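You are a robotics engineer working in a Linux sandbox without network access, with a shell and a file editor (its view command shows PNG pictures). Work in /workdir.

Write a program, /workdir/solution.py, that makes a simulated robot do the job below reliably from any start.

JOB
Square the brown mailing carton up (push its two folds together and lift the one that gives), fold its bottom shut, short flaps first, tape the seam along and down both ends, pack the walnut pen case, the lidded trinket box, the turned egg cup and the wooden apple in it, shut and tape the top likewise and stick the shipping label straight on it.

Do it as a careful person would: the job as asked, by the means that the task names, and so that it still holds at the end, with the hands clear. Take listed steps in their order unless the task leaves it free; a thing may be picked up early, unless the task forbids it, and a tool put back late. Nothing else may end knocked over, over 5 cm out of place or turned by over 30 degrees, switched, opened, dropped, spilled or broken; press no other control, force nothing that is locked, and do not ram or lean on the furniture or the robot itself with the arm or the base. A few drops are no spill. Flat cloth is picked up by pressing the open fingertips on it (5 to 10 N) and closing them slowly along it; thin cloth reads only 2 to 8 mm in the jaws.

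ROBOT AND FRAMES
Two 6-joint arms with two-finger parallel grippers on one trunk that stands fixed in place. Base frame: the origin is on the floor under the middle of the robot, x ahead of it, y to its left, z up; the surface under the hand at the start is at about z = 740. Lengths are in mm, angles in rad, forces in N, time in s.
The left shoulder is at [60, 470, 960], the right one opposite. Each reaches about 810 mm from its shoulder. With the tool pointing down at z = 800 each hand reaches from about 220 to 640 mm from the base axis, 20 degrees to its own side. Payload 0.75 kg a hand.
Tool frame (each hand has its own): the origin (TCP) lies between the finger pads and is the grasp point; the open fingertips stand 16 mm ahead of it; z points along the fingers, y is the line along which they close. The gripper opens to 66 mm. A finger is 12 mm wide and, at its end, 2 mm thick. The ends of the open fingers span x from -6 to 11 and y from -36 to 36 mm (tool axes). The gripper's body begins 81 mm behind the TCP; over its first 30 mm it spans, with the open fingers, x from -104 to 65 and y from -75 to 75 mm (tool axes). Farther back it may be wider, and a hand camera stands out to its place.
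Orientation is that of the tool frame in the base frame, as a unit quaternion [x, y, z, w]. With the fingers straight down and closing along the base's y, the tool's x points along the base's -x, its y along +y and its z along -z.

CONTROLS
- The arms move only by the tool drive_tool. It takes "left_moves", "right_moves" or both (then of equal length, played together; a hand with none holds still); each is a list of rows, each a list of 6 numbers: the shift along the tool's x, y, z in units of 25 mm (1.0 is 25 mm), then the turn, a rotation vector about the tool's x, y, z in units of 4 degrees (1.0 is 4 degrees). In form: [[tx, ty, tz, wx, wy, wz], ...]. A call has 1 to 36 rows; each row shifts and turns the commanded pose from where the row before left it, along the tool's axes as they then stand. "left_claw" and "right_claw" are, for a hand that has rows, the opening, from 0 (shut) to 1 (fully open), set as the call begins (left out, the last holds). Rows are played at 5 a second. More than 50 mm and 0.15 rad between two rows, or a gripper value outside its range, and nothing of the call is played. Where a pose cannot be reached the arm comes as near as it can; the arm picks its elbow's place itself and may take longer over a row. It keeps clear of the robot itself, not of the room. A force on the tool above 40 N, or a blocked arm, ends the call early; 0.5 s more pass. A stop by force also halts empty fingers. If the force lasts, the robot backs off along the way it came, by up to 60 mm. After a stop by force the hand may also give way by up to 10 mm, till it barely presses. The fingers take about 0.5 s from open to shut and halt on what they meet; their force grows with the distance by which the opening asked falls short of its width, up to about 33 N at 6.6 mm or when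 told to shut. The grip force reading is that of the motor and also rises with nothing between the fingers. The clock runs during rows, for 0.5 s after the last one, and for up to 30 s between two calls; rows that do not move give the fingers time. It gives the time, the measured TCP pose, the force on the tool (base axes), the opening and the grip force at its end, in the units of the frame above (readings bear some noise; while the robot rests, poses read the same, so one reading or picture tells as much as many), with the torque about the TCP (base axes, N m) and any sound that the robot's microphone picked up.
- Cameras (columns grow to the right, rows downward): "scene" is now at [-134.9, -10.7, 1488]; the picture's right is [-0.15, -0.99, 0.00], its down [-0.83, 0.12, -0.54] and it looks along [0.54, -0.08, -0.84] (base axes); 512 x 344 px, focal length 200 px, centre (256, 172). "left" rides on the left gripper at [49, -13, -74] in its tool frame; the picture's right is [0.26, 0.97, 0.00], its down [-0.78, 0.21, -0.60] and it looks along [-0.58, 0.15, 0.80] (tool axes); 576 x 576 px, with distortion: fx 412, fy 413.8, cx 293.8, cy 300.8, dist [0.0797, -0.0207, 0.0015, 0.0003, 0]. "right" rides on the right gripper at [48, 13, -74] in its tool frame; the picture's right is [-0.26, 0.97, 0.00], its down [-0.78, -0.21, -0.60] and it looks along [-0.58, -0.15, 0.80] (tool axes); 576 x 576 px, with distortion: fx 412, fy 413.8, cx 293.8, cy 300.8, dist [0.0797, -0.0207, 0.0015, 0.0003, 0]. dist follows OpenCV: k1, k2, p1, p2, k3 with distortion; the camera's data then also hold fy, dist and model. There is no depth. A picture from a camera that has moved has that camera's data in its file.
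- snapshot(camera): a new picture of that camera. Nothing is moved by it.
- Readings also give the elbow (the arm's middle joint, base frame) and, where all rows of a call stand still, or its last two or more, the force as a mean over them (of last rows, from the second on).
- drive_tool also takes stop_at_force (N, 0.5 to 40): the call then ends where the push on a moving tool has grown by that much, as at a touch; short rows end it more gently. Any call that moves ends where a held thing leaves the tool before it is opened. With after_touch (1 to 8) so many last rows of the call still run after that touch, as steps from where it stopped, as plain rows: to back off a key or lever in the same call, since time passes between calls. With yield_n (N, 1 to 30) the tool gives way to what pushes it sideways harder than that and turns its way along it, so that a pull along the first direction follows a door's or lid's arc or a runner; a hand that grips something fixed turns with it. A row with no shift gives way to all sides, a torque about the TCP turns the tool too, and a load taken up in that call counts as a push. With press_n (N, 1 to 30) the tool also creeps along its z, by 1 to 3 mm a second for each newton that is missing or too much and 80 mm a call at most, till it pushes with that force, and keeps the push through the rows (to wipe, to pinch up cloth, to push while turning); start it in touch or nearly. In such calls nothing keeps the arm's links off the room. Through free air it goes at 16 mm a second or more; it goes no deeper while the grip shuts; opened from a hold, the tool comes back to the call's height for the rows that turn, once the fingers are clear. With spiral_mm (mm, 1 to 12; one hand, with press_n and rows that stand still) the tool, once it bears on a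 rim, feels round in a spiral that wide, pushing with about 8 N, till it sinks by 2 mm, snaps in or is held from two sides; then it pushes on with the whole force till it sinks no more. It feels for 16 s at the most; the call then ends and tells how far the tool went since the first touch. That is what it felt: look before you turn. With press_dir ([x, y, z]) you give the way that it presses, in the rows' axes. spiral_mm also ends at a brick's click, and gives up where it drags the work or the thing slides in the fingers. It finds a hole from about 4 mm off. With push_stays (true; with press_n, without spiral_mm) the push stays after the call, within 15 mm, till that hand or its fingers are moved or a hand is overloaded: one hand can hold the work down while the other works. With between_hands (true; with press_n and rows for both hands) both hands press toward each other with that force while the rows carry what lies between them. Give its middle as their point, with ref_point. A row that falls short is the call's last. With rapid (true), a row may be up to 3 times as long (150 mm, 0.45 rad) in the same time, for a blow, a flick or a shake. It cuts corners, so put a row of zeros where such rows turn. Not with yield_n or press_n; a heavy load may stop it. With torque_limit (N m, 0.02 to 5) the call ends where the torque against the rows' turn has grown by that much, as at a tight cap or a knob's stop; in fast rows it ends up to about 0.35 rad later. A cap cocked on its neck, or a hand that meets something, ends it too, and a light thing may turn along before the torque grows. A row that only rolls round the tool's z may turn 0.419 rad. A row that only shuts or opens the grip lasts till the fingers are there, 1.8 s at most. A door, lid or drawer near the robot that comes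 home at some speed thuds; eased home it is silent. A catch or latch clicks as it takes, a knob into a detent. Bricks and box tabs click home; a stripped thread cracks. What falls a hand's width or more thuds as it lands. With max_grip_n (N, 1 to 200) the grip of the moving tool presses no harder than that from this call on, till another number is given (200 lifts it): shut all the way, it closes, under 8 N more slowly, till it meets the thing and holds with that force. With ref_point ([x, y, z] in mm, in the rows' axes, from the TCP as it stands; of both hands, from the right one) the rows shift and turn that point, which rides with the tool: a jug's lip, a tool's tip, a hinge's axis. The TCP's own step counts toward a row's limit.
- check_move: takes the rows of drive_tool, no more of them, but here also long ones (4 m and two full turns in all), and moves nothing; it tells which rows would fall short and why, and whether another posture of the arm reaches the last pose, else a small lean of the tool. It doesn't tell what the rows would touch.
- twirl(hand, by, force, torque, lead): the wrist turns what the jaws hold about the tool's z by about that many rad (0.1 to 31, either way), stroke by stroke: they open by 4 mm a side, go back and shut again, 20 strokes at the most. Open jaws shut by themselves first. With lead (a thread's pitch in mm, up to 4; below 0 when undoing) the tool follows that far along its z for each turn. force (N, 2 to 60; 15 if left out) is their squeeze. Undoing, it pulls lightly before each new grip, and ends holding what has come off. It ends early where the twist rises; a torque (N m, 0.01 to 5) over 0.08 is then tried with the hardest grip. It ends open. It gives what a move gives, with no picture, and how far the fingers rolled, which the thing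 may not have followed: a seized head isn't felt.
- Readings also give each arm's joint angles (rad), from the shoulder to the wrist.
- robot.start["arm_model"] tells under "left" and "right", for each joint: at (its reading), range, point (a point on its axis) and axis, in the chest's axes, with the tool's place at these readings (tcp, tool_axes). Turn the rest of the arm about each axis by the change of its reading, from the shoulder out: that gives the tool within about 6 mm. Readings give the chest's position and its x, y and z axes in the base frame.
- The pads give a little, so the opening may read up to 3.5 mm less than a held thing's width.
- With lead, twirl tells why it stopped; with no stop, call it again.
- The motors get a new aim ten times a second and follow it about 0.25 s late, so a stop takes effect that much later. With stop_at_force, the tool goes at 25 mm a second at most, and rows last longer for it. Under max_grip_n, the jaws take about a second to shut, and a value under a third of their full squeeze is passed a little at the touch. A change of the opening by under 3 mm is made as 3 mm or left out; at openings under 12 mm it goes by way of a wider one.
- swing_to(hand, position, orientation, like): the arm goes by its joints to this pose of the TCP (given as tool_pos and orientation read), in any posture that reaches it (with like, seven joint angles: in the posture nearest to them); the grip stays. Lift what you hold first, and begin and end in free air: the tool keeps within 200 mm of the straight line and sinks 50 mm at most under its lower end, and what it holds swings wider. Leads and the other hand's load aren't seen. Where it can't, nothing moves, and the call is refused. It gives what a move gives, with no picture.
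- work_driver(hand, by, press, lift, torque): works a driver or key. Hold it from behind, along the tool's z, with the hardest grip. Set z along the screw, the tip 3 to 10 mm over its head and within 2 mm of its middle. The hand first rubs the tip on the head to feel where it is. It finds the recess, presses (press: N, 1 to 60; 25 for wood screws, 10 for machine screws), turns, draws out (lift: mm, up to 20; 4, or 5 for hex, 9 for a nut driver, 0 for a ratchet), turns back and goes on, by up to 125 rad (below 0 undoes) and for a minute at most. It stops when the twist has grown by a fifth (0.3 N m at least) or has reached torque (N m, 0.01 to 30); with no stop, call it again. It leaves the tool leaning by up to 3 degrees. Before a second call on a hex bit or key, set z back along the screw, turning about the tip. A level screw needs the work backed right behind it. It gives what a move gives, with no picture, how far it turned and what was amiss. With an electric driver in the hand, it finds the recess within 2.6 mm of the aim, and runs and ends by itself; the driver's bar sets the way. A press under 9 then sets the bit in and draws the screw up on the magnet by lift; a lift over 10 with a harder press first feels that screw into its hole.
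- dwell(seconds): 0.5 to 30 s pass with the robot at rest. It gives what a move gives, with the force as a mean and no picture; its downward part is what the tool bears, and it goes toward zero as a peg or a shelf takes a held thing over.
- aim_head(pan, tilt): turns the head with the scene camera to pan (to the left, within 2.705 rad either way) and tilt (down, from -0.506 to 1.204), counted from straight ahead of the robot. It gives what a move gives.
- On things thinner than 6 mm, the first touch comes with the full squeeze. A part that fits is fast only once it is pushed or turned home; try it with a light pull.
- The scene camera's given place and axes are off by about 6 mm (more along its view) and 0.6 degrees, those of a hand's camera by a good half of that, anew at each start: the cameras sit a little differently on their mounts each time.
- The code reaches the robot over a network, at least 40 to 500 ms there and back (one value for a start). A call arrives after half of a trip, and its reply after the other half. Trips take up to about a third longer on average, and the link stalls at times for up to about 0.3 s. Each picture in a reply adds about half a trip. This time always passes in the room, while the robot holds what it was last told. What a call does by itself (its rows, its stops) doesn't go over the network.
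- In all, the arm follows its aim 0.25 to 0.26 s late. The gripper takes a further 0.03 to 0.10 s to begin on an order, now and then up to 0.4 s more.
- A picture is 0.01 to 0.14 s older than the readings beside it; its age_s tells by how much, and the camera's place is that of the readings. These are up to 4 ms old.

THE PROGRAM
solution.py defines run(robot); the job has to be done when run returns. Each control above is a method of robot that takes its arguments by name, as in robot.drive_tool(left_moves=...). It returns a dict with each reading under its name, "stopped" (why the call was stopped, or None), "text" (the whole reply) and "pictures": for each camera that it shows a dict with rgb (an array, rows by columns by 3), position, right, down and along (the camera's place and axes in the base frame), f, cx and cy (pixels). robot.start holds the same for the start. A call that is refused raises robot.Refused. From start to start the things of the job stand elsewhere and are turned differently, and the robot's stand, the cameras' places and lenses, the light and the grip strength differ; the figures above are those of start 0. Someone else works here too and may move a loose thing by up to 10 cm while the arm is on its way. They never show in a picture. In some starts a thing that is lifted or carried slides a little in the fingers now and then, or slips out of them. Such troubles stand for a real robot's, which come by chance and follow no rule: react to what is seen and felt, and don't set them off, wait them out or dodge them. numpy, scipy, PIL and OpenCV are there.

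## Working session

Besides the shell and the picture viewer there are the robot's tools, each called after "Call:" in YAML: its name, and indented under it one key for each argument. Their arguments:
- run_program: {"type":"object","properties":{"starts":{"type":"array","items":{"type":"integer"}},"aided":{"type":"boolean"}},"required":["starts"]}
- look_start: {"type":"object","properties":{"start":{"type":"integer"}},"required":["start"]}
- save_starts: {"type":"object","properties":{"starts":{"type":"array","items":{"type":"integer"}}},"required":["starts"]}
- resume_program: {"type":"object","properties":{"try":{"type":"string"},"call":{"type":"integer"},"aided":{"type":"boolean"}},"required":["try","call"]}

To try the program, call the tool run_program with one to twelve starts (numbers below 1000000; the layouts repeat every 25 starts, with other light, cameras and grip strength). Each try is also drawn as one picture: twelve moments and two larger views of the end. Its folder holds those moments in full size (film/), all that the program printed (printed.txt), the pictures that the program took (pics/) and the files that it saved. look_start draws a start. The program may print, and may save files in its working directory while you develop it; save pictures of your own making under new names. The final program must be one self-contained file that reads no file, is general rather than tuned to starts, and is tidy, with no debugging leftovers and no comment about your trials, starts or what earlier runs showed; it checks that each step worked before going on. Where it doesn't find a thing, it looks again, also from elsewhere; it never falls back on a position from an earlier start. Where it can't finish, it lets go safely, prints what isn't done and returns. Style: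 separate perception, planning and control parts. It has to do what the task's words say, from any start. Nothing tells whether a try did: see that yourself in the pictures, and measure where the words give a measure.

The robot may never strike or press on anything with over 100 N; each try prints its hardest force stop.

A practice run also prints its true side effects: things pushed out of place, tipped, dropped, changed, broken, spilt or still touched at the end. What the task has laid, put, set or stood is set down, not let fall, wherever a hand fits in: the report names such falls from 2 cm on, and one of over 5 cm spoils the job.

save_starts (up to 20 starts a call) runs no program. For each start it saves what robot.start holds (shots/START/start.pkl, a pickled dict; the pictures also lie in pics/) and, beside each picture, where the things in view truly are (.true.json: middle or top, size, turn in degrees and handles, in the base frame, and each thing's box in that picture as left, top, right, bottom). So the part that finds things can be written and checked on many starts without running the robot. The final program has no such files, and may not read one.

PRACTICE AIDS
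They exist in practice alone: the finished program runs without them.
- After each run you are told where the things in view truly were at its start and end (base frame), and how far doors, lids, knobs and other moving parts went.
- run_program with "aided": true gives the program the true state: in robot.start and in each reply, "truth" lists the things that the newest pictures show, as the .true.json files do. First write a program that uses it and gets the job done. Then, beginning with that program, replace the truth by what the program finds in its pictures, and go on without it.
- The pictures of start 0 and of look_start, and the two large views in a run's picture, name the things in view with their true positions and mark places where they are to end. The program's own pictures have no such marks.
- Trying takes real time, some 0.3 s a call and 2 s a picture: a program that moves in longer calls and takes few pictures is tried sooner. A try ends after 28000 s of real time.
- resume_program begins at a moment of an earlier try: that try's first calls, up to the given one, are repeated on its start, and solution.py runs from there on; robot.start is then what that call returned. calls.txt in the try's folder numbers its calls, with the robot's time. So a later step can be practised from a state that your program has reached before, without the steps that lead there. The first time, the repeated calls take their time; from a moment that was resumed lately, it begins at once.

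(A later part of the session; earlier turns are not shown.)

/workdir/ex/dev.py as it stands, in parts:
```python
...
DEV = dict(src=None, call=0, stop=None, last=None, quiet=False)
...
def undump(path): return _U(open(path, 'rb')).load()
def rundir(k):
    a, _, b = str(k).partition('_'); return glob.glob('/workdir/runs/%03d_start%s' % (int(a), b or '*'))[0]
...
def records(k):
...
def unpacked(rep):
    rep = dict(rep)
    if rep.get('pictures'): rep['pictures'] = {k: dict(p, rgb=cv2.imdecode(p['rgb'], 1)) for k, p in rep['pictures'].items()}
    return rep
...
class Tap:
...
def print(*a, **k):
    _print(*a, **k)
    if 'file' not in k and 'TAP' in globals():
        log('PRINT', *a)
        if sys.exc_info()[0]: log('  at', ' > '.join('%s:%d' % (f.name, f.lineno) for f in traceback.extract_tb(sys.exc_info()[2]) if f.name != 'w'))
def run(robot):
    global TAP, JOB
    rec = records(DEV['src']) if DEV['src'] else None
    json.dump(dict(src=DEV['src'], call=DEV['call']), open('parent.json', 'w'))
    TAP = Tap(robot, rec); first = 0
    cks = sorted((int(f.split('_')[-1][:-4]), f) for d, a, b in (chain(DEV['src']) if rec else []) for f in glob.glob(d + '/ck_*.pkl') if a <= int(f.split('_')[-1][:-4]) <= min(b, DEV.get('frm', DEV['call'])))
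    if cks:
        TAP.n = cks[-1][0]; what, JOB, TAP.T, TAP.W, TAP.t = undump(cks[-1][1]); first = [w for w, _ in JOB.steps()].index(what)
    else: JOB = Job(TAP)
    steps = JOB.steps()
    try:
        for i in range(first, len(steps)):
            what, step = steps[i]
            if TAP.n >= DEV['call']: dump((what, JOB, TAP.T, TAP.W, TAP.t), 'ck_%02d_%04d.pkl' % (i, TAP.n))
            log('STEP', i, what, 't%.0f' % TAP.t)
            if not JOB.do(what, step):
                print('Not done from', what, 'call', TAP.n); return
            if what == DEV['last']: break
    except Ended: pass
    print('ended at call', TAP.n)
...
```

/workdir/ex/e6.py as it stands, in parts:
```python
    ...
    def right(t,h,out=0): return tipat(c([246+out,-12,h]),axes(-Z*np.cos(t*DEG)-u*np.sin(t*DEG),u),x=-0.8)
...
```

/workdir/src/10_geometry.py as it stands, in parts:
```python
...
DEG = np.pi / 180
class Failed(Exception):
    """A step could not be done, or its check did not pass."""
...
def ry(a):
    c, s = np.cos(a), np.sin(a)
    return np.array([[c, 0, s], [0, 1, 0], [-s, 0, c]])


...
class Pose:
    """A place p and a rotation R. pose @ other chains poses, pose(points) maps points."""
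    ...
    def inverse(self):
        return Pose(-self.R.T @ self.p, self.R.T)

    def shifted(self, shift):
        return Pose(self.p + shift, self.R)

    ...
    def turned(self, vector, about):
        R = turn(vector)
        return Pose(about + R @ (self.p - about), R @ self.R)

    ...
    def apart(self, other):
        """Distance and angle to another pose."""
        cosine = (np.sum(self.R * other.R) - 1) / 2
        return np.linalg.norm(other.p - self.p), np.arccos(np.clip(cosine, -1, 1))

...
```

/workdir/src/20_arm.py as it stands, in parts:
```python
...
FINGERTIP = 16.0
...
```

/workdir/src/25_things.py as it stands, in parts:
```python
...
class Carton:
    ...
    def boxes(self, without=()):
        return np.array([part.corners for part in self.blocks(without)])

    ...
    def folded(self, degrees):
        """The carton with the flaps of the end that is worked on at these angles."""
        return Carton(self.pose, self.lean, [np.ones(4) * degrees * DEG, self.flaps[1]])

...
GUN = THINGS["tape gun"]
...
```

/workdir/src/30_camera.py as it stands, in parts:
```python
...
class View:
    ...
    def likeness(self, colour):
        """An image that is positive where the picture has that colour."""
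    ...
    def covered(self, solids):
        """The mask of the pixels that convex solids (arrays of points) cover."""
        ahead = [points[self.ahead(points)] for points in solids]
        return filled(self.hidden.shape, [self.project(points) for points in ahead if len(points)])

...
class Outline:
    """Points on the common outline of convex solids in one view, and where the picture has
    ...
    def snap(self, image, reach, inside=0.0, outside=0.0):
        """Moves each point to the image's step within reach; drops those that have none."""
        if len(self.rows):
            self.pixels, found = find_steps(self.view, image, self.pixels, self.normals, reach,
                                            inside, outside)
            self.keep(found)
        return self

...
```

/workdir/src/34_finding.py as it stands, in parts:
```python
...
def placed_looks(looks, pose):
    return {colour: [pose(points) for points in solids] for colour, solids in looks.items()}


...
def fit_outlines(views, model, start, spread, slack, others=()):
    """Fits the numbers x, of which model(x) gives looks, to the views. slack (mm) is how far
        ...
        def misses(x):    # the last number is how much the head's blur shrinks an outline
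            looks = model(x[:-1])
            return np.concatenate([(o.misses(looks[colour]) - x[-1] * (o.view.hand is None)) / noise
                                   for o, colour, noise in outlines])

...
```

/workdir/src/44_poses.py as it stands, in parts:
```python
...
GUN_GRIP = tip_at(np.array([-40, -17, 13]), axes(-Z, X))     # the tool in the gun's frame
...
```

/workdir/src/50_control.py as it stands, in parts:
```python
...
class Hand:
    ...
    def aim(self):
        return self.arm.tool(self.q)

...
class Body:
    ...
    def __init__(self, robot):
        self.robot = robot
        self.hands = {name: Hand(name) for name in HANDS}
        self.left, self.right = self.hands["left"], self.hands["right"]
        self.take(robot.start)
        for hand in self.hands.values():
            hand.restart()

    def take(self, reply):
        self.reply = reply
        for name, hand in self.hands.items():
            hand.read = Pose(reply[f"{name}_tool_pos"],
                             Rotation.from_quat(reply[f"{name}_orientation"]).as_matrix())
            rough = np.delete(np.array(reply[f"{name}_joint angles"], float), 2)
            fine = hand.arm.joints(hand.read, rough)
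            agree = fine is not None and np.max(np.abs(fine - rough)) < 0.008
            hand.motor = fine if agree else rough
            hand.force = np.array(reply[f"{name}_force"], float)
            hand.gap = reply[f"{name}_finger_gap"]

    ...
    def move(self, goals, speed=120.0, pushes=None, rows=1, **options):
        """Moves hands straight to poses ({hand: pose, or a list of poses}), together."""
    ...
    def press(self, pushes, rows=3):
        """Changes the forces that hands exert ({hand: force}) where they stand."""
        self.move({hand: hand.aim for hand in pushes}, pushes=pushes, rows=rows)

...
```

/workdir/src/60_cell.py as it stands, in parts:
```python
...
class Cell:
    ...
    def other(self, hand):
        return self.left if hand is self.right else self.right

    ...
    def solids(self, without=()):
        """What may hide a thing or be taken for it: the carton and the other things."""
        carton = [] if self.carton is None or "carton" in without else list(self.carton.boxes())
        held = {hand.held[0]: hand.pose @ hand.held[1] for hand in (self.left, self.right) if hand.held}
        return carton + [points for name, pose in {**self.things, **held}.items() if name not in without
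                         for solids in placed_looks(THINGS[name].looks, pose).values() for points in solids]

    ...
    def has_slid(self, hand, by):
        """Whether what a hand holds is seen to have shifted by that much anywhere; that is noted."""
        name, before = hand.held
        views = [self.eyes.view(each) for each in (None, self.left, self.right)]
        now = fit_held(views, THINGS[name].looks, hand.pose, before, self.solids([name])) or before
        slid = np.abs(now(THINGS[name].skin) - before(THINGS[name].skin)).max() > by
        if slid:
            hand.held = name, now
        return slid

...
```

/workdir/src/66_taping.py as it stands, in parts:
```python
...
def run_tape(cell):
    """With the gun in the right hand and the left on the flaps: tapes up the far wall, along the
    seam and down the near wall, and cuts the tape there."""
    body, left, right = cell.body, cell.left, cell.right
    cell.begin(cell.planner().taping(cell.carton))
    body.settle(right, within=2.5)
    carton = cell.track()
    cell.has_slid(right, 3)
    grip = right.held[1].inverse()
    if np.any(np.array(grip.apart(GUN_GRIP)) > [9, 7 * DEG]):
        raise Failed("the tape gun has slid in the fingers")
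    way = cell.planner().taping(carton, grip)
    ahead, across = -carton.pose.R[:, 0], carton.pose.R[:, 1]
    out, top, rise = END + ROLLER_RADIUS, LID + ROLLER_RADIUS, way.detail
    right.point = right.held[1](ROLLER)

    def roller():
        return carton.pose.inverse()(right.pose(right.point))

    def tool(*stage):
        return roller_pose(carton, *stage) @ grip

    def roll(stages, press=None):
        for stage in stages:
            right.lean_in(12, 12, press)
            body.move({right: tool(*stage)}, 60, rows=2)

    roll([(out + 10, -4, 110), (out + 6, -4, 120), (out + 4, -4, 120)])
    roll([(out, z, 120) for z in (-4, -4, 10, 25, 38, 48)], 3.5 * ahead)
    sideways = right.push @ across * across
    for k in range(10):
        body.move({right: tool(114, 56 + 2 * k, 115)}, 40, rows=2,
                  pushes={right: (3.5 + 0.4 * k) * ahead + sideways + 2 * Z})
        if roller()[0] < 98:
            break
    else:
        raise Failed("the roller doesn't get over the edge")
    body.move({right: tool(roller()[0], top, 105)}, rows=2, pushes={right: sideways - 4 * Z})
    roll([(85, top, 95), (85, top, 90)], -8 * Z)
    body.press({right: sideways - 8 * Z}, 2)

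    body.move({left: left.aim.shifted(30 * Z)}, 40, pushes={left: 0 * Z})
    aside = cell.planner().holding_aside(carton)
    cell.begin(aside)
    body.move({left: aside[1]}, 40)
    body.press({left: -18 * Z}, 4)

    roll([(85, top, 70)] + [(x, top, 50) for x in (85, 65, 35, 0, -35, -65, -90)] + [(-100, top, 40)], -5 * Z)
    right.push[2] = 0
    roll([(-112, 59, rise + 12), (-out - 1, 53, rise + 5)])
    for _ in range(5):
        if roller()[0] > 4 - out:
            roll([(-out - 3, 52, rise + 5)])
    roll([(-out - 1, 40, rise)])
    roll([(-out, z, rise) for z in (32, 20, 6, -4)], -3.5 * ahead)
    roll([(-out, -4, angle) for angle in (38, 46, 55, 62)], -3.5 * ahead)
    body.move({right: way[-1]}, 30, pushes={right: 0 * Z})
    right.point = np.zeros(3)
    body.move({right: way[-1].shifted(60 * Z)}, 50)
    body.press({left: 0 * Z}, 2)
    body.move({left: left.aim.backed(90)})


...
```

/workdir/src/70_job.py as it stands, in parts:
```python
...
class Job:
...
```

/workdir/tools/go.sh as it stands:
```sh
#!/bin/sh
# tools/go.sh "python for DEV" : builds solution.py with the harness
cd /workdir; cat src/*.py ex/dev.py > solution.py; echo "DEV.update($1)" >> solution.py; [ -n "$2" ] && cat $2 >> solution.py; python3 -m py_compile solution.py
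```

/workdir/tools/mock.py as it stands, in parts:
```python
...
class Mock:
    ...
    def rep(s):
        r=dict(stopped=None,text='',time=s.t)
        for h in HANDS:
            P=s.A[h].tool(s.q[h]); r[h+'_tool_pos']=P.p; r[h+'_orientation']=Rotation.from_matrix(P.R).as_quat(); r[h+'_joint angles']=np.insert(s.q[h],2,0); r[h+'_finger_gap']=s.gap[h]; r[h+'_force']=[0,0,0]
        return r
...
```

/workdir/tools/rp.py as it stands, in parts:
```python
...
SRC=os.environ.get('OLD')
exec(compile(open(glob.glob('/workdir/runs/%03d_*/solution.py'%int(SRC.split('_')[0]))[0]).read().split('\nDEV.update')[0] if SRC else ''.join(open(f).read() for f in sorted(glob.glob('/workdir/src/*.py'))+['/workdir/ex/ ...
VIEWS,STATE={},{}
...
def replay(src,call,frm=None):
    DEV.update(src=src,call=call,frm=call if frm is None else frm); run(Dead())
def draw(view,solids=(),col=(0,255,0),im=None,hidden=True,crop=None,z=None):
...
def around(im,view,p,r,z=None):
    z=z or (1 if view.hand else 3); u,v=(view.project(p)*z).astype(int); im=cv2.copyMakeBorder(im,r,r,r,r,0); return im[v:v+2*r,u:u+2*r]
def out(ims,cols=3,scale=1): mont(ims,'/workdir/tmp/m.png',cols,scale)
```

View /workdir/tmp/m.png

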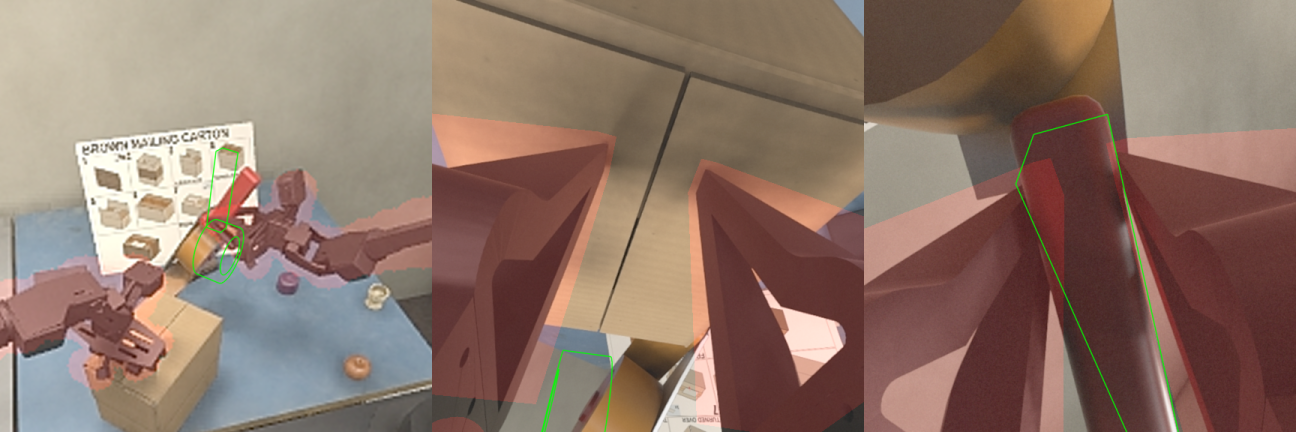

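```bash
cd /workdir; ls ex | tr '\n' ' '; grep -n -i "gun" ex/e20.py ex/e21.py | cut -c1-260 | head -30; cat ex/x1.py | cut -c1-220; sed -n 286,292p runs/056_start4/calls.txt;  sed -n 284,296p runs/054_start4/calls.txt
```

```text
dev.py dev_old.py e1.py e10.py e11.py e12.py e13.py e14.py e15.py e16.py e17.py e18.py e19.py e2.py e20.py e21.py e22.py e23.py e24.py e25.py e3.py e4.py e5.py e6.py e7.py e8.py e9.py kin.py lib0.py vis.py x1.py ex/e20.py:13:    def gun(): b.overview(); t=b.robot.T['red tape gun']; print(b.robot.n,'gun',R.pose.inverse()(W4(t['centre']))-grip.inverse()([0,0,29]),R.gap,tapes(b))
ex/e20.py:14:    route(b,R,P.backed(90),c,gap=50); b.move({R:P.backed(30)}); b.settle(R); b.move({R:P},40); b.settle(R); b.claw(R,0,5); gun()
ex/e20.py:15:    R.load=(4.0,grip.inverse()([25,0,29])); R.carried=[p.placed(grip.inverse()) for p in GUN_PARTS]
ex/e20.py:17:    b.move({R:[up(15),up(30).shifted(30*Z)]},60); gun()
ex/e20.py:18:    t=-c.pose.R[:,0]; T=lambda x,z,e: gun_at(c.pose([x,0,z]),t,e)@grip
ex/e20.py:19:    route(b,R,T(108.4+12+25,30,95),c); gun(); snap(b,'left'); save('gun',b,c=c,grip=grip)
ex/e21.py:18:    def gun(): b.overview(); t=b.robot.T['red tape gun']; print(b.robot.n,'gun',R.pose.inverse()(W4(t['centre']))-grip.inverse()([0,0,29]),R.gap,tapes(b))
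ex/e21.py:20:    R.load=(4.0,grip.inverse()([25,0,29])); R.carried=[p.placed(grip.inverse()) for p in GUN_PARTS]
ex/e21.py:23:    t=-c.pose.R[:,0]; T=lambda x,z,e: gun_at(c.pose([x,0,z]),t,e)@grip
ex/e21.py:24:    route(b,R,T(108.4+12+15,0,100),c,near=UP); b.settle(R); gun(); snap(b,'right'); save('gun',b,c=c,grip=grip)
ex/e21.py:26:    b.move({R:T(120,50,100)},25); show(b,R); see(b,c); gun()
ex/e21.py:28:    b.move({R:T(20,64,90)},30); show(b,R); see(b,c); gun(); snap(b,'left'); snap(b,'right'); save('half',b,c=c,grip=grip)
def peek(b):
    if b.right.held and TAP.n >= DEV['call']:
        JOB.cell.eyes.view(b.right); T = TAP.T['red tape gun']; inv = b.right.pose.inverse()
        log('GUN', inv(TAP.W(T['centre'])) - GUN_GRIP.inverse()([0, 0, 29]), inv(TAP.W(T['handles'][0])) - GUN_GRIP.inverse()([-93, -17, 29]), 'up', b.right.pose.R[2].round(2).tolist(), 'q', b.right.motor.round(2).tolist
_fo = Body.follow
def follow(b, paths, *a, **k):
    if b.right.held and b.right in paths and len(paths) == 1:
        p = paths[b.right]
        for i in range(0, len(p), 7): _fo(b, {b.right: p[i:i + 7]}, *a, **k); peek(b)
    else: _fo(b, paths, *a, **k)
Body.follow = follow
wrap_(Body, 'swing', lambda r, t, b, *a: peek(b))
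def run_tape(cell):
    cell.begin(cell.planner().taping(cell.carton)); cell.track(cell.right, cell.left); raise Ended
286 511.9 s drive_tool
287 517.1 s drive_tool
288 518.6 s swing_to
289 521.4 s drive_tool
290 522.4 s drive_tool
291 522.6 s snapshot
292 523.2 s snapshot
284 506.0 s drive_tool
285 507.0 s drive_tool
286 508.8 s drive_tool
287 509.8 s drive_tool
288 510.7 s drive_tool
289 511.7 s drive_tool
290 512.6 s drive_tool
291 514.4 s drive_tool
292 517.8 s drive_tool
293 522.8 s drive_tool
294 524.2 s swing_to
295 527.0 s drive_tool
296 527.2 s snapshot
```

```bash
cd /workdir; grep GUN runs/055_start4/log.txt | cut -c1-150; sed -n 19,22p ex/e21.py | cut -c1-250; cat > tmp/t7.py <<'EOF'
exec(open('/workdir/tools/rp.py').read())
R=records('56_4')
for n in range(285,291):
    k,a,r=R[n]; P=Pose(r['right_tool_pos'],Rotation.from_quat(r['right_orientation']).as_matrix()); print(n,k,len(a.get('right_moves',[])),P.p,P.R[2].round(2).tolist(),r['right_finger_force'],r['right_ft_torque'],P.R.T@r['right_ft_torque']*100,np.round(r['right_joint angles'],2).tolist())
EOF
python3 tmp/t7.py
```

```text
293 GUN [ 1.2  0.8 -0.5] [ 0.1 -0.  -1.5] up [-0.38, -0.0, -0.92] q [-0.14, 0.51, 1.65, -0.1, 1.41, 2.88]
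295 GUN [ 0.4 -0.4  0.1] [-0.6 -0.9 -0.3] up [-0.5, -0.0, -0.87] q [-0.12, 0.53, 1.41, -0.13, 1.75, 2.88]
297 GUN [0.2 1.1 1.1] [-0.6  0.8 -0.7] up [-0.2, 0.08, -0.98] q [-0.03, 0.45, 1.57, -0.2, 1.25, 2.43]
299 GUN [-0.2  0.5  1.7] [-0.9  0.3  0.6] up [-0.13, 0.39, -0.91] q [0.07, 0.36, 1.75, -0.29, 0.71, 1.95]
301 GUN [-0.1  0.4  1. ] [-0.5 -0.1 -0.1] up [-0.34, 0.61, -0.71] q [0.16, 0.29, 1.9, -0.36, 0.24, 1.52]
303 GUN [2.3 1.5 1. ] [1.5 0.7 1. ] up [-0.63, 0.58, -0.52] q [0.22, 0.26, 2.03, -0.46, -0.15, 1.18]
305 GUN [-1.2  0.3  2. ] [-1.  -0.5 -0.3] up [-0.93, 0.33, -0.15] q [0.31, 0.16, 2.2, -0.52, -0.66, 0.74]
307 GUN [-0.3  0.4  1.4] [-2.  -0.6 -0.5] up [-0.98, 0.18, -0.02] q [0.34, 0.13, 2.25, -0.55, -0.83, 0.59]
    route(b,R,P.backed(90),c,gap=50); b.move({R:P.backed(30)}); b.settle(R); b.move({R:P},40); b.settle(R); b.claw(R,0,5)
    R.load=(4.0,grip.inverse()([25,0,29])); R.carried=[p.placed(grip.inverse()) for p in GUN_PARTS]
    up=lambda a: P.turned(G.R[:,1]*a*DEG,G([150,0,0]))
    b.move({R:[up(15),up(30).shifted(30*Z)]},60)
285 drive_tool 4 [ 392.7 -548.3  769.1] [-0.03, -0.03, -1.0] 32.8 [-0.18, -0.42, 0.0] [-23.9  38.9  -0.2] [-0.24, 0.41, 0.0, 2.1, 0.02, 0.67, 2.74]
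286 drive_tool 13 [ 436.3 -539.5  909.3] [-0.53, -0.02, -0.85] 32.9 [-0.1, 0.14, -0.02] [ -5.3 -15.3   6.1] [-0.12, 0.54, 0.0, 1.4, -0.13, 1.75, 2.88]
287 drive_tool 21 [ 576.1 -406.9  908.3] [-0.32, 0.59, -0.75] 33.5 [-0.27, -0.01, -0.03] [ 10.2 -19.7 -15.8] [0.16, 0.29, 0.0, 1.9, -0.37, 0.24, 1.53]
288 swing_to 0 [ 570.1 -342.   923.5] [-0.59, 0.58, -0.56] 32.8 [-0.18, -0.01, -0.01] [ 10.7  -4.3 -13.9] [0.22, 0.26, 0.0, 2.03, -0.47, -0.14, 1.2]
289 drive_tool 10 [ 494.5 -234.  1022.1] [-0.97, 0.21, -0.06] 33.3 [-0.11, 0.16, -0.07] [10.8 17.3  3. ] [0.34, 0.12, 0.0, 2.25, -0.55, -0.82, 0.59]
290 drive_tool 1 [ 495.4 -234.7 1029.1] [-0.98, 0.21, -0.04] 33.1 [-0.15, 0.19, -0.01] [ 6.  23.4  1.6] [0.34, 0.12, 0.0, 2.25, -0.55, -0.83, 0.58]
```

```bash
cd /workdir; cat > tmp/t6.py <<'EOF'
exec(open('/workdir/tools/rp.py').read())
replay('56_4',348)
cell=JOB.cell; b=cell.body; R=records('56_4'); held=GUN_GRIP.inverse(); ims=[]
def changed(x): return Pose([x[0], 0, x[1]], ry(x[2])) @ held
for n0,n1 in ((290,292),(344,345)):
    V=[VIEWS[n] for n in range(n1,n1+3)]; b.take(R[n0][2]); tool=b.right.pose
    f=fit_outlines(V, lambda x: placed_looks(GUN.looks, tool @ changed(x)), [0, 3, -24 * DEG],[12, 12, 0.25], 6, cell.solids(['tape gun']))
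    print(f[0]/[1,1,DEG],f[1]/[1,1,DEG],f[2]); G=tool@changed(f[0]); T=STATE[n1+2][2]['red tape gun']
    print('err',G([0,0,29])-TAP.W(T['centre']),G([-93,-17,29])-TAP.W(T['handles'][0]))
    L=placed_looks(GUN.looks,G)
    for v in V:
        im=draw(v); z=1 if v.hand else 3; mask=v.covered(cell.solids(['tape gun']))
        for c,S in L.items():
            o=Outline(v,S,mask)
            for p in o.pixels: cv2.circle(im,tuple(((p+.5)*z).astype(int).tolist()),2,(255,0,0),-1)
            o.snap(v.likeness(c),4 if v.hand else 2); print(v.hand,c,o.expected,len(o.pixels),np.sum(np.abs(o.misses(S))<(3 if v.hand else 1)) if len(o.pixels) else 0)
            for p in o.pixels: cv2.circle(im,tuple(((p+.5)*z).astype(int).tolist()),2,(0,255,0),-1)
        ims.append(im if v.hand else cv2.resize(around(im,v,G.p,150),(576,576)))
out(ims,3,.7)
EOF
python3 tmp/t6.py
```

```text
ended at call 348
[  6.7  -0.4 -26.9] [0.2 0.6 0.4] 0.42162162162162165
err [-0.7  1.4 -1.5] [-0.4  1.2 -2.7]
None red 23 20 17
None tape 12 11 9
left red 25 11 11
left tape 33 19 18
right red 34 21 17
right tape 60 10 7
[  5.6   7.7 -11.1] [0.3 0.8 0.5] 0.3045977011494253
err [-10.1  -2.   -8.5] [-5.1 -1.3 -3.5]
None red 31 17 13
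None tape 21 8 5
left red 17 12 11
left tape 4 2 1
right red 54 28 23
right tape 51 5 3
```

View /workdir/tmp/m.png

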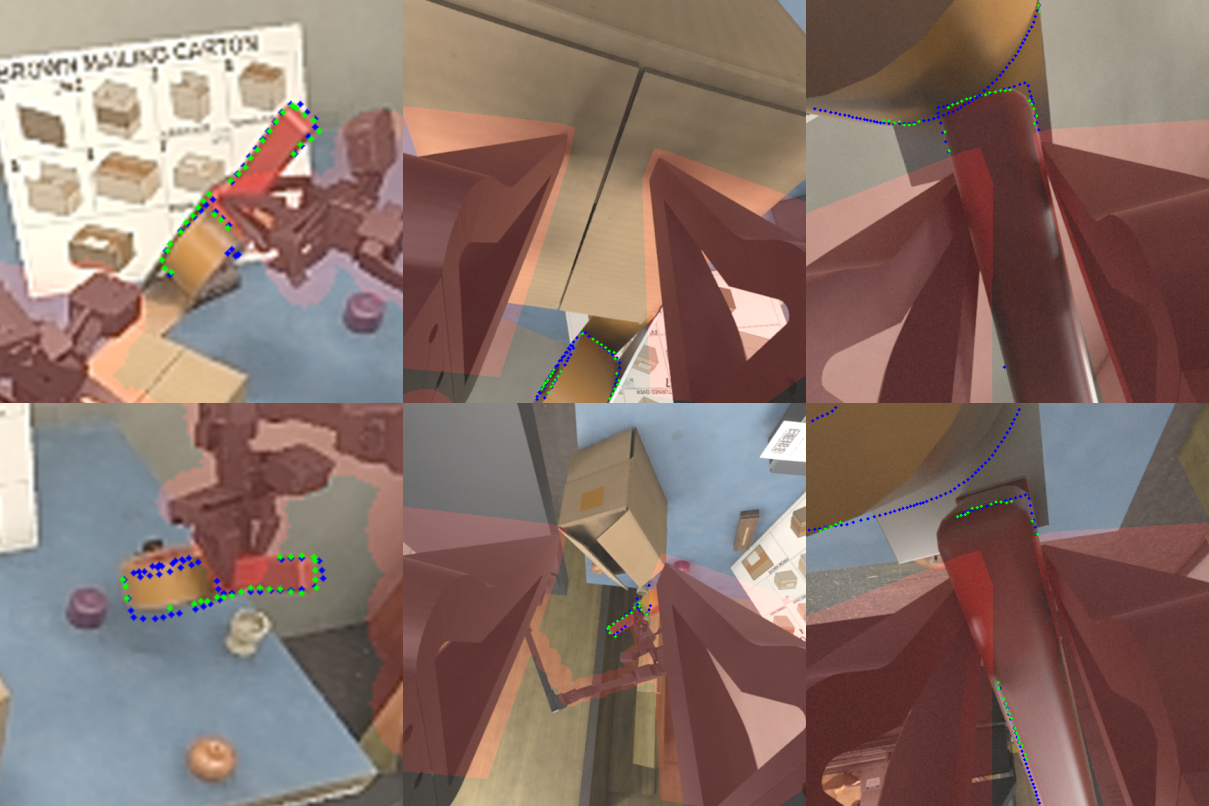

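```bash
cd /workdir; cat > tmp/t6.py <<'EOF'
exec(open('/workdir/tools/rp.py').read())
DEV['quiet']=True
TAP=Tap.__new__(Tap); TAP.n=0; TAP.T={}; TAP.W=Pose()
what,JOB,TAP.T,TAP.W,_=undump(glob.glob(rundir('53_4')+'/ck_05_*')[0]); cell=JOB.cell; b=cell.body
class Rob:
    def snapshot(s,camera): return unpacked(R[s.n][2])
b.robot=Rob(); held=GUN_GRIP.inverse()
def view(n):
    b.take(R[max(k for k in range(n) if R[k][0]!='snapshot')][2]); b.robot.n=n; return cell.eyes.view(b.hands.get(R[n][1]['camera']))
def changed(x): return Pose([x[0], 0, x[1]], ry(x[2])) @ held
for run_,ns in (('55_4',[308,309,310]),('54_4',[296]),('56_4',[292,293,294]),('56_4',[292,293]),('56_4',[345,346,347]),('56_4',[345,346]),('55_4',[308,310])):
    R=records(run_); V=[view(n) for n in ns]; t=time.process_time(); tool=b.right.pose; print(run_,ns,[v.hand for v in V])
    T=[t for n in ns for t in R[n][2]['truth'] if 'gun' in t['name']][-1]
    F=[fit_outlines(V, lambda x: placed_looks(GUN.looks, tool @ changed(x)), [0, z, a * DEG],[12, 12, 0.25], 6, list(cell.carton.folded(90).boxes())) for a in range(-32,9,8) for z in (0,12)]
    for f in sorted(F,key=lambda f:-f[2])[:5]:
        G=tool@changed(f[0]); print('  ',f[0]/[1,1,DEG],'%.2f'%f[2],'err',G([0,0,29])-TAP.W(T['centre']),G([-93,-17,29])-TAP.W(T['handles'][0]))
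EOF
python3 tmp/t6.py
```

```text
55_4 [308, 309, 310] [None, 'right', 'left']
   [ 0.2  1.1 -0.2] 0.60 err [ 0.1 -0.3 -1.6] [ 0.3  1.7 -2.1]
   [ 0.3  0.8 -0.2] 0.59 err [-0.1 -0.5 -1.6] [ 0.1  1.5 -2.1]
   [ 0.2  1.  -0.3] 0.58 err [ 0.1 -0.4 -1.5] [ 0.1  1.5 -2. ]
   [ 0.   1.4 -0.3] 0.57 err [ 0.4 -0.1 -1.4] [ 0.4  1.7 -1.9]
   [1.  0.  0.7] 0.57 err [-1.3 -1.5 -2.3] [-0.1  1.5 -2.8]
54_4 [296] [None]
   [  7.1  16.3 -10.6] 0.70 err [ 1.6  2.3 -4.9] [ 0.5  1.1 -5.6]
   [  6.9  16.1 -10.5] 0.69 err [ 1.4  2.  -4.7] [ 0.5  1.  -5.3]
   [  7.   16.1 -10.4] 0.68 err [ 1.4  2.1 -4.9] [ 0.5  1.1 -5.5]
   [  7.   16.2 -10.5] 0.67 err [ 1.5  2.2 -4.8] [ 0.5  1.1 -5.5]
   [  7.   16.1 -10.5] 0.67 err [ 1.4  2.1 -4.8] [ 0.5  1.  -5.4]
56_4 [292, 293, 294] [None, 'left', 'right']
   [  6.7  -0.6 -27.1] 0.40 err [-0.7  1.4 -1.4] [-0.7  1.  -2.7]
   [  6.4   1.8 -25.3] 0.36 err [ 0.1  2.2 -1.7] [ 2.2  3.5 -1.8]
   [  5.7   2.7 -29.1] 0.33 err [2.8 4.3 0.3] [ 0.6  2.2 -2.5]
   [  4.    3.7 -23.2] 0.29 err [0.6 2.3 0.1] [5.1 5.6 1.3]
   [  5.5   4.9 -26.9] 0.25 err [ 3.3  4.9 -0.2] [ 3.5  4.8 -1.5]
56_4 [292, 293] [None, 'left']
   [  7.9  -0.6 -27.3] 0.57 err [ 0.3  1.6 -2.5] [-1.   1.1 -3. ]
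   [  8.   -0.5 -27.3] 0.55 err [ 0.3  1.7 -2.6] [-1.   1.1 -3.1]
   [  6.9   1.4 -28.7] 0.40 err [ 2.5  3.5 -1.1] [-0.3  1.6 -2.6]
   [  6.2   2.6 -29.4] 0.38 err [ 3.9  4.5 -0.1] [ 0.3  2.1 -2.2]
   [  4.1   5.9 -21.6] 0.37 err [ 2.3  3.1 -0.6] [7.7 8.  2.7]
56_4 [345, 346, 347] [None, 'left', 'right']
   [ 6.1  2.1 -4.5] 0.40 err [-4.  -0.8  0.2] [-5.4 -1.4 -3.4]
   [ 5.9  1.8 -4. ] 0.40 err [-3.8 -0.7  0.8] [-5.6 -1.4 -3.3]
   [ 5.9  2.  -4. ] 0.37 err [-3.8 -0.7  0.6] [-5.7 -1.4 -3.5]
   [ 5.9  1.8 -3.5] 0.36 err [-3.6 -0.7  1.2] [-5.8 -1.5 -3.7]
   [ 6.7  0.8 -6.5] 0.36 err [-3.7 -0.7 -0.3] [-3.2 -0.9 -1.1]
56_4 [345, 346] [None, 'left']
   [ 7.5  0.1 -5.8] 0.69 err [-2.3 -0.4  0.4] [-2.5 -0.8 -1.3]
   [ 7.7  0.6 -6.4] 0.68 err [-2.7 -0.5 -0.6] [-2.3 -0.8 -1.5]
   [ 8.5  0.7 -6.6] 0.67 err [-2.1 -0.4 -1.2] [-1.6 -0.6 -1.9]
   [ 8.3  0.8 -6.6] 0.67 err [-2.3 -0.4 -1.2] [-1.8 -0.7 -1.9]
   [ 7.9  0.3 -6.2] 0.66 err [-2.3 -0.4 -0.3] [-2.1 -0.7 -1.5]
55_4 [308, 310] [None, 'left']
   [ 0.9  0.8 -1.1] 0.59 err [ 0.3  0.  -2.3] [-0.6  1.  -2.8]
   [ 1.   0.8 -1.1] 0.59 err [ 0.3  0.1 -2.4] [-0.6  1.  -2.9]
   [ 1.   0.8 -1.1] 0.58 err [ 0.2  0.  -2.4] [-0.6  1.  -2.9]
   [ 1.6  0.8 -1.1] 0.53 err [ 0.2  0.1 -3. ] [-0.7  1.1 -3.4]
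   [ 1.2  1.6 -1.6] 0.38 err [ 1.   0.9 -2.6] [-0.4  1.2 -3. ]
```

```bash
cd /workdir; cat > tmp/t7.py <<'EOF'
exec(open('/workdir/tools/rp.py').read())
R=records('56_4'); print({k:v for k,v in R[325][2].items() if not k.startswith(('left','right','chest')) and k not in('truth','text')}); print(R[325][2]['text'][-200:])
EOF
python3 tmp/t7.py; grep -n "rip\|snap" runs/047_start4/printed.txt | cut -c1-140 | head -40; sed -n 1,60p ex/e22.py | cut -c1-230
```

```text
{'stopped': None, 'time': 573.8, 'head pan, tilt': [-0.25, 0.899], 'heard': 'rip', 'pictures': {}}
a turn about the tool's z of: [5.061, -1.047]
chest position: [-0.3, 0.0, 960.0]
chest axes: [[1.0, 0.0, 0.0003], [0.0, 1.0, -0.0001], [-0.0003, 0.0001, 1.0]]
head pan, tilt: [-0.25, 0.899]
heard: rip
1:222 heard: rip
3:225 heard: rip
6:227 heard: rip
9:229 heard: rip
15:237 snap left  bbf=90 bw=90 fbf=90 ftf=2 lbf=90 ltf=1 lw=90 rbf=90 rw=90 ('c', [313.0, -142.0, 861.0], -43.0, 90) ('red tape gun', [460.0
17:242 heard: rip
18:243 heard: rip
19:244 heard: rip
20:245 heard: rip
21:246 heard: rip
22:247 heard: rip
23:248 heard: rip
24:249 heard: rip
29:253 heard: rip
32:255 heard: rip
40:261 heard: snap
def run(robot):
    b,k=load(robot,'044_start4/ck_gun.pkl'); c=k['c']; grip=k['grip']; L,R=b.left,b.right; t=-c.pose.R[:,0]
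    def gun(): b.overview(); t=b.robot.T['red tape gun']; print(b.robot.n,'gun',R.pose.inverse()(W4(t['centre']))-grip.inverse()([0,0,29]),R.gap,tapes(b))
    at=lambda: c.pose.inverse()(R.pose(R.point)); T=lambda x,z,e: gun_at(c.pose([x,0,z]),t,e)@grip
    rollto(b,c,grip,[(130,-4,110,None),(126,-4,120,None),(124,-4,120,None)],quiet=True)
    rollto(b,c,grip,[(120.4,-4,120,0)]+[(120.4,z,120,0) for z in (-4,10,25,38,48)],3.5,True); print('wall',at(),R.push@c.pose.R); side=R.push@c.pose.R[:,1]*c.pose.R[:,1]
    for k in range(9):
        b.move({R:T(114,56+2*k,115)},40,rows=2,pushes={R:(3.5+.4*k)*t+side+2*Z}); print('over',at())
        if at()[0]<98: break
    x=at()[0]; b.move({R:T(x,64,105)},rows=2,pushes={R:side-4*Z})
    rollto(b,c,grip,[(85,64.2,95,90),(85,64.2,90,90)],8); b.move({R:R.aim},rows=2,pushes={R:side-8*Z}); c=see(b,c); gun()
    b.move({L:L.aim.shifted(30*Z)},40,pushes={L:0*Z}); c=see(b,c); snap(b,'left')
    P=tipat(c.pose([-60,58,52.2]),c.pose.R@rx(-35*DEG)@axes(-Z,-Y),x=-0.8)
    route(b,L,P.shifted(25*Z),c,gap=40); b.move({L:P},40); b.move({L:P},rows=4,pushes={L:-18*Z}); save('half',b,c=c,grip=grip)
    rollto(b,c,grip,[(85,64.2,e,90) for e in (70,50)]+[(x,64.2,50,90) for x in (65,35,0,-35,-65,-90)]+[(-100,64.2,40,90)],5,True); save('edge',b,c=c,grip=grip)
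    R.push[2]=0
    rollto(b,c,grip,[(-112,59,32,None),(-121,53,25,None)])
    for k in range(4):
        if at()[0]<-116: break
        rollto(b,c,grip,[(-123,52,25,None)])
    rollto(b,c,grip,[(-121,40,20,None)])
    rollto(b,c,grip,[(-120.4,z,20,180) for z in (32,20,6,-4)],3.5); c=see(b,c); gun(); save('down',b,c=c,grip=grip)
    rollto(b,c,grip,[(-120.4,-4,e,180) for e in (35,45,55,62)],3.5); gun()
    b.move({R:R.aim.shifted(50*t)},30,pushes={R:0*Z}); show(b,R); c=see(b,c); gun()
    b.move({R:R.aim.shifted(60*Z)},50); show(b,R); c=see(b,c); save('cut',b,c=c,grip=grip)
```

```bash
cd /workdir; cat > tmp/e1.py <<'EOF'
import sys; sys.path.append('/workdir/tools'); from ed import sub
sub('34','''    def changed(x):
        return Pose([x[0], 0, x[1]], ry(x[2])) @ held

    fits = [fit_outlines(views, lambda x: placed_looks(looks, tool @ changed(x)), [0, slid, turned * DEG],
                         [12, 12, 0.25], 6, others) for slid, turned in ((0, 0), (8, -6), (16, -12), (8, -20), (8, 8))]
    x, error, found = max(fits, key=lambda fit: fit[2])
    return changed(x) if found > 0.4 and max(error[:2]) < 3 else None
''','''    def changed(x):
        return held.turned(x[2] * Y, FINGERTIP * Z).shifted([x[0], 0, x[1]])

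    fits = [fit_outlines(views, lambda x: placed_looks(looks, tool @ changed(x)), [0, slid, turned * DEG],
                         [6, 12, 0.25], 6, others) for slid in (0, 12) for turned in range(-56, 33, 8)]
    x, error, found = max(fits, key=lambda fit: fit[2])
    return changed(x) if found > 0.42 and max(error[:2]) < 3 else None
''')
sub('60','for each in (None, self.left, self.right)]\n        now','for each in (None, self.other(hand))]\n        now')
sub('50','''        self.robot = robot
''','''        self.robot, self.sounds = robot, ""
''')
sub('50','''        self.reply = reply
''','''        self.reply = reply
        self.sounds += reply.get("heard") or ""
''')
sub('66','''    if np.any(np.array(grip.apart(GUN_GRIP)) > [9, 7 * DEG]):
''','''    if np.linalg.norm(grip(FINGERTIP * Z) - GUN_GRIP(FINGERTIP * Z)) > 10 or grip.apart(GUN_GRIP)[1] > 32 * DEG:
''')
sub('66','''    roll([(out + 10, -4, 110), (out + 6, -4, 120), (out + 4, -4, 120)])
''','''    body.sounds = ""
    roll([(out + 10, -4, 110), (out + 6, -4, 120), (out + 4, -4, 120)])
''')
sub('66','''    body.press({right: sideways - 8 * Z}, 2)

''','''    body.press({right: sideways - 8 * Z}, 2)
    if "rip" not in body.sounds:
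        body.move({right: right.aim.shifted(30 * Z)}, 40, pushes={right: 0 * Z})
        raise Failed("the tape hasn't caught")

''')
sub('66','''    roll([(-out, -4, angle) for angle in (38, 46, 55, 62)], -3.5 * ahead)
''','''    for angle in (38, 46, 55, 62, 68):
        if "snap" not in body.sounds:
            roll([(-out, -4, angle)], -3.5 * ahead)
''')
sub('/workdir/tools/mock.py',"r=dict(stopped=None,text='',time=s.t)","r=dict(stopped=None,text='',time=s.t,heard='rip')")
EOF
python3 tmp/e1.py; tools/go.sh "once=True,src='53_4',call=262"
```

```text
(no output)
```

Call:
resume_program:
  try: "053_start4"
  call: 262
  aided: true

```text
start 4: the program crashed; ended at 478 s after 3 calls; force stops 0; side effects: none; picture: runs/057_start4/film.png
truly, at the start (base frame, mm): brown mailing carton middle [405.0, -150.0, 742.0], turned -90.0 degrees; walnut pen case middle [667.0, -227.0, 753.0], turned -71.0 degrees; brown mailing carton inside top [360.0, -150.0, 813.0], turned -90.0 degrees; lidded trinket box middle [514.0, 12.0, 761.0], turned -66.0 degrees; turned egg cup middle [420.0, 12.0, 761.0], turned 89.0 degrees; wooden apple middle [360.0, 170.0, 760.0], turned -154.0 degrees; shipping label middle [598.0, 80.0, 815.0], turned -90.0 degrees; brown mailing carton front bottom flap middle [319.0, -150.0, 742.0], turned to 0.0 degrees (shut 90.0, open 0.0); brown mailing carton back bottom flap middle [319.0, -290.0, 751.0], turned to 0.0 degrees (shut 90.0, open 0.0); brown mailing carton back wall middle [405.0, -290.0, 751.0], turned to 178.0 degrees (shut 90.0, open 0.0); brown mailing carton left bottom flap middle [323.0, -115.0, 748.0], turned to 0.0 degrees (shut 90.0, open 0.0); brown mailing carton left wall middle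 [405.0, -115.0, 748.0], turned to 2.0 degrees (shut 90.0, open 0.0); brown mailing carton front top flap middle [491.0, -150.0, 742.0], turned to 0.0 degrees (shut 90.0, open 0.0); brown mailing carton back top flap middle [491.0, -290.0, 751.0], turned to 0.0 degrees (shut 90.0, open 0.0); brown mailing carton left top flap middle [487.0, -115.0, 748.0], turned to 0.0 degrees (shut 90.0, open 0.0); red tape gun middle [434.0, -526.0, 769.0], turned 10.0 degrees
truly, at the end (base frame, mm): brown mailing carton middle [291.0, -131.0, 861.0], turned -46.0 degrees; walnut pen case middle [667.0, -227.0, 753.0], turned -71.0 degrees; lidded trinket box middle [566.0, -443.0, 761.0], turned 174.0 degrees; turned egg cup middle [466.0, -625.0, 761.0], turned -46.0 degrees; wooden apple middle [292.0, -483.0, 760.0], turned -110.0 degrees; shipping label middle [598.0, 80.0, 815.0], turned -90.0 degrees; brown mailing carton left bottom flap middle [293.0, -30.0, 910.0], turned to 86.6 degrees (shut 90.0, open 0.0); brown mailing carton back bottom flap middle [376.0, -50.0, 936.0], turned to 47.2 degrees (shut 90.0, open 0.0); brown mailing carton front bottom flap middle [310.0, -112.0, 935.0], turned to 49.2 degrees (shut 90.0, open 0.0); brown mailing carton left wall middle [269.0, -4.0, 861.0], turned to 89.9 degrees (shut 90.0, open 0.0); brown mailing carton right bottom flap middle [392.0, -133.0, 910.0], turned to 86.6 degrees (shut 90.0, open 0.0); brown mailing carton back wall middle [394.0, -32.0, 861.0], turned to 90.1 degrees (shut 90.0, open 0.0); brown mailing carton left top flap middle [269.0, -4.0, 779.0], turned to 0.0 degrees (shut 90.0, open 0.0); brown mailing carton right wall middle [416.0, -159.0, 861.0], turned to 89.9 degrees (shut 90.0, open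 0.0); brown mailing carton front top flap middle [291.0, -131.0, 775.0], turned to 0.6 degrees (shut 90.0, open 0.0); brown mailing carton right top flap middle [416.0, -159.0, 779.0], turned to -0.0 degrees (shut 90.0, open 0.0)
truly, parts that move: brown mailing carton front bottom flap turns from 90 (shut) to 0 (open) degrees: 0 at the start, 0 to 49.2 on the way, 49.2 at the end; brown mailing carton back bottom flap turns from 90 (shut) to 0 (open) degrees: 0 at the start, 0 to 47.2 on the way, 47.2 at the end; brown mailing carton back wall turns from 90 (shut) to 0 (open) degrees: 178 at the start, 90.1 to 178 on the way, 90.1 at the end; brown mailing carton left bottom flap turns from 90 (shut) to 0 (open) degrees: 0 at the start, 0 to 86.6 on the way, 86.6 at the end; brown mailing carton left wall turns from 90 (shut) to 0 (open) degrees: 2 at the start, 2 to 89.9 on the way, 89.9 at the end; brown mailing carton front top flap turns from 90 (shut) to 0 (open) degrees: 0 at the start, 0 to 0.6 on the way, 0.6 at the end; brown mailing carton back top flap turns from 90 (shut) to 0 (open) degrees: 0 at the start, 0 to 0 on the way, 0 at the end; brown mailing carton left top flap turns from 90 (shut) to 0 (open) degrees: 0 at the start, 0 to 0 on the way, 0 at the end
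Traceback (most recent call last):
  File "solution.py", line 2810, in run
    if not JOB.do(what, step):
           ~~~~~~^^^^^^^^^^^^
  File "solution.py", line 2647, in do
    if self.attempt(what, step):
       ~~~~~~~~~~~~^^^^^^^^^^^^
  File "solution.py", line 2638, in attempt
    act()
    ~~~^^
  File "solution.py", line 2620, in tape
    hold_shut(cell)
    ~~~~~~~~~^^^^^^
  File "solution.py", line 2436, in hold_shut
    cell.begin(way)
    ~~~~~~~~~~^^^^^
  File "solution.py", line 1866, in begin
    self.go(hand, way.start, None if hand.held else way.gap)
    ~~~~~~~^^^^^^^^^^^^^^^^^^^^^^^^^^^^^^^^^^^^^^^^^^^^^^^^^
  File "solution.py", line 1861, in go
    self.body.travel(hand, plan_route(hand.arm, balls, hand.q, q, room, upright), gap=gap)
    ~~~~~~~~~~~~~~~~^^^^^^^^^^^^^^^^^^^^^^^^^^^^^^^^^^^^^^^^^^^^^^^^^^^^^^^^^^^^^^^^^^^^^^
  File "solution.py", line 1733, in travel
    self.follow({hand: joint_path(hand.arm, leg, speed)}, None if gap is None else {hand: gap})
    ~~~~~~~~~~~^^^^^^^^^^^^^^^^^^^^^^^^^^^^^^^^^^^^^^^^^^^^^^^^^^^^^^^^^^^^^^^^^^^^^^^^^^^^^^^^
  File "solution.py", line 2752, in w
    try: r = old(*a, **k)
             ~~~^^^^^^^^^
  File "solution.py", line 1714, in follow
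    self.take(self.robot.drive_tool(**call))
    ~~~~~~~~~^^^^^^^^^^^^^^^^^^^^^^^^^^^^^^^
  File "solution.py", line 1690, in take
    self.sounds += reply.get("heard") or ""
    ^^^^^^^^^^^
AttributeError: 'Body' object has no attribute 'sounds'
```

```bash
cd /workdir; cat > tmp/e1.py <<'EOF'
import sys; sys.path.append('/workdir/tools'); from ed import sub
sub('/workdir/ex/dev.py','''    else: JOB = Job(TAP)
''','''        new = Job(TAP)
        for get in (lambda j: j, lambda j: j.cell, lambda j: j.cell.body, lambda j: j.cell.left, lambda j: j.cell.right, lambda j: j.cell.eyes):
            for k, v in vars(get(new)).items(): vars(get(JOB)).setdefault(k, v)
    else: JOB = Job(TAP)
''')
EOF
python3 tmp/e1.py; python3 tools/mock.py 4 | tail -1; tools/go.sh "once=True,src='53_4',call=262"
```

```text
  OK calls 569 pics 121 t 1069 cpu 11
```

Call:
resume_program:
  try: "053_start4"
  call: 262
  aided: true

```text
start 4: the program ran to its end; ended at 663 s after 99 calls; force stops 0; side effects: none; picture: runs/058_start4/film.png
truly, at the start (base frame, mm): brown mailing carton middle [405.0, -150.0, 742.0], turned -90.0 degrees; walnut pen case middle [667.0, -227.0, 753.0], turned -71.0 degrees; brown mailing carton inside top [360.0, -150.0, 813.0], turned -90.0 degrees; lidded trinket box middle [514.0, 12.0, 761.0], turned -66.0 degrees; turned egg cup middle [420.0, 12.0, 761.0], turned 89.0 degrees; wooden apple middle [360.0, 170.0, 760.0], turned -154.0 degrees; shipping label middle [598.0, 80.0, 815.0], turned -90.0 degrees; brown mailing carton front bottom flap middle [319.0, -150.0, 742.0], turned to 0.0 degrees (shut 90.0, open 0.0); brown mailing carton back bottom flap middle [319.0, -290.0, 751.0], turned to 0.0 degrees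 (shut 90.0, open 0.0); brown mailing carton back wall middle [405.0, -290.0, 751.0], turned to 178.0 degrees (shut 90.0, open 0.0); brown mailing carton left bottom flap middle [323.0, -115.0, 748.0], turned to 0.0 degrees (shut 90.0, open 0.0); brown mailing carton left wall middle [405.0, -115.0, 748.0], turned to 2.0 degrees (shut 90.0, open 0.0); brown mailing carton front top flap middle [491.0, -150.0, 742.0], turned to 0.0 degrees (shut 90.0, open 0.0); brown mailing carton back top flap middle [491.0, -290.0, 751.0], turned to 0.0 degrees (shut 90.0, open 0.0); brown mailing carton left top flap middle [487.0, -115.0, 748.0], turned to 0.0 degrees (shut 90.0, open 0.0); red tape gun middle [434.0, -526.0, 769.0], turned 10.0 degrees
truly, at the end (base frame, mm): brown mailing carton middle [290.0, -131.0, 861.0], turned -46.0 degrees; walnut pen case middle [667.0, -227.0, 753.0], turned -71.0 degrees; brown mailing carton inside top [342.0, -81.0, 906.0], turned -46.0 degrees; lidded trinket box middle [566.0, -443.0, 761.0], turned 174.0 degrees; turned egg cup middle [466.0, -625.0, 761.0], turned -46.0 degrees; wooden apple middle [292.0, -483.0, 760.0], turned -110.0 degrees; shipping label middle [598.0, 80.0, 815.0], turned -90.0 degrees; red tape gun middle [430.0, -525.0, 769.0], turned 10.0 degrees; brown mailing carton right bottom flap middle [392.0, -132.0, 908.0], turned to 90.0 degrees (shut 90.0, open 0.0)
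truly, parts that move: brown mailing carton front bottom flap turns from 90 (shut) to 0 (open) degrees: 0 at the start, 0 to 90.3 on the way, 90.2 at the end; brown mailing carton back bottom flap turns from 90 (shut) to 0 (open) degrees: 0 at the start, 0 to 90.3 on the way, 90.3 at the end; brown mailing carton back wall turns from 90 (shut) to 0 (open) degrees: 178 at the start, 90.1 to 178 on the way, 90.1 at the end; brown mailing carton left bottom flap turns from 90 (shut) to 0 (open) degrees: 0 at the start, 0 to 90 on the way, 90 at the end; brown mailing carton left wall turns from 90 (shut) to 0 (open) degrees: 2 at the start, 2 to 89.9 on the way, 89.9 at the end; brown mailing carton front top flap turns from 90 (shut) to 0 (open) degrees: 0 at the start, 0 to 1.1 on the way, 1 at the end; brown mailing carton back top flap turns from 90 (shut) to 0 (open) degrees: 0 at the start, 0 to 1 on the way, 1 at the end; brown mailing carton left top flap turns from 90 (shut) to 0 (open) degrees: 0 at the start, 0 to 0 on the way, 0 at the end
Trouble with the step 'tape the bottom': the tape isn't on all of the seam.
failed at call 361
ended at call 361
```

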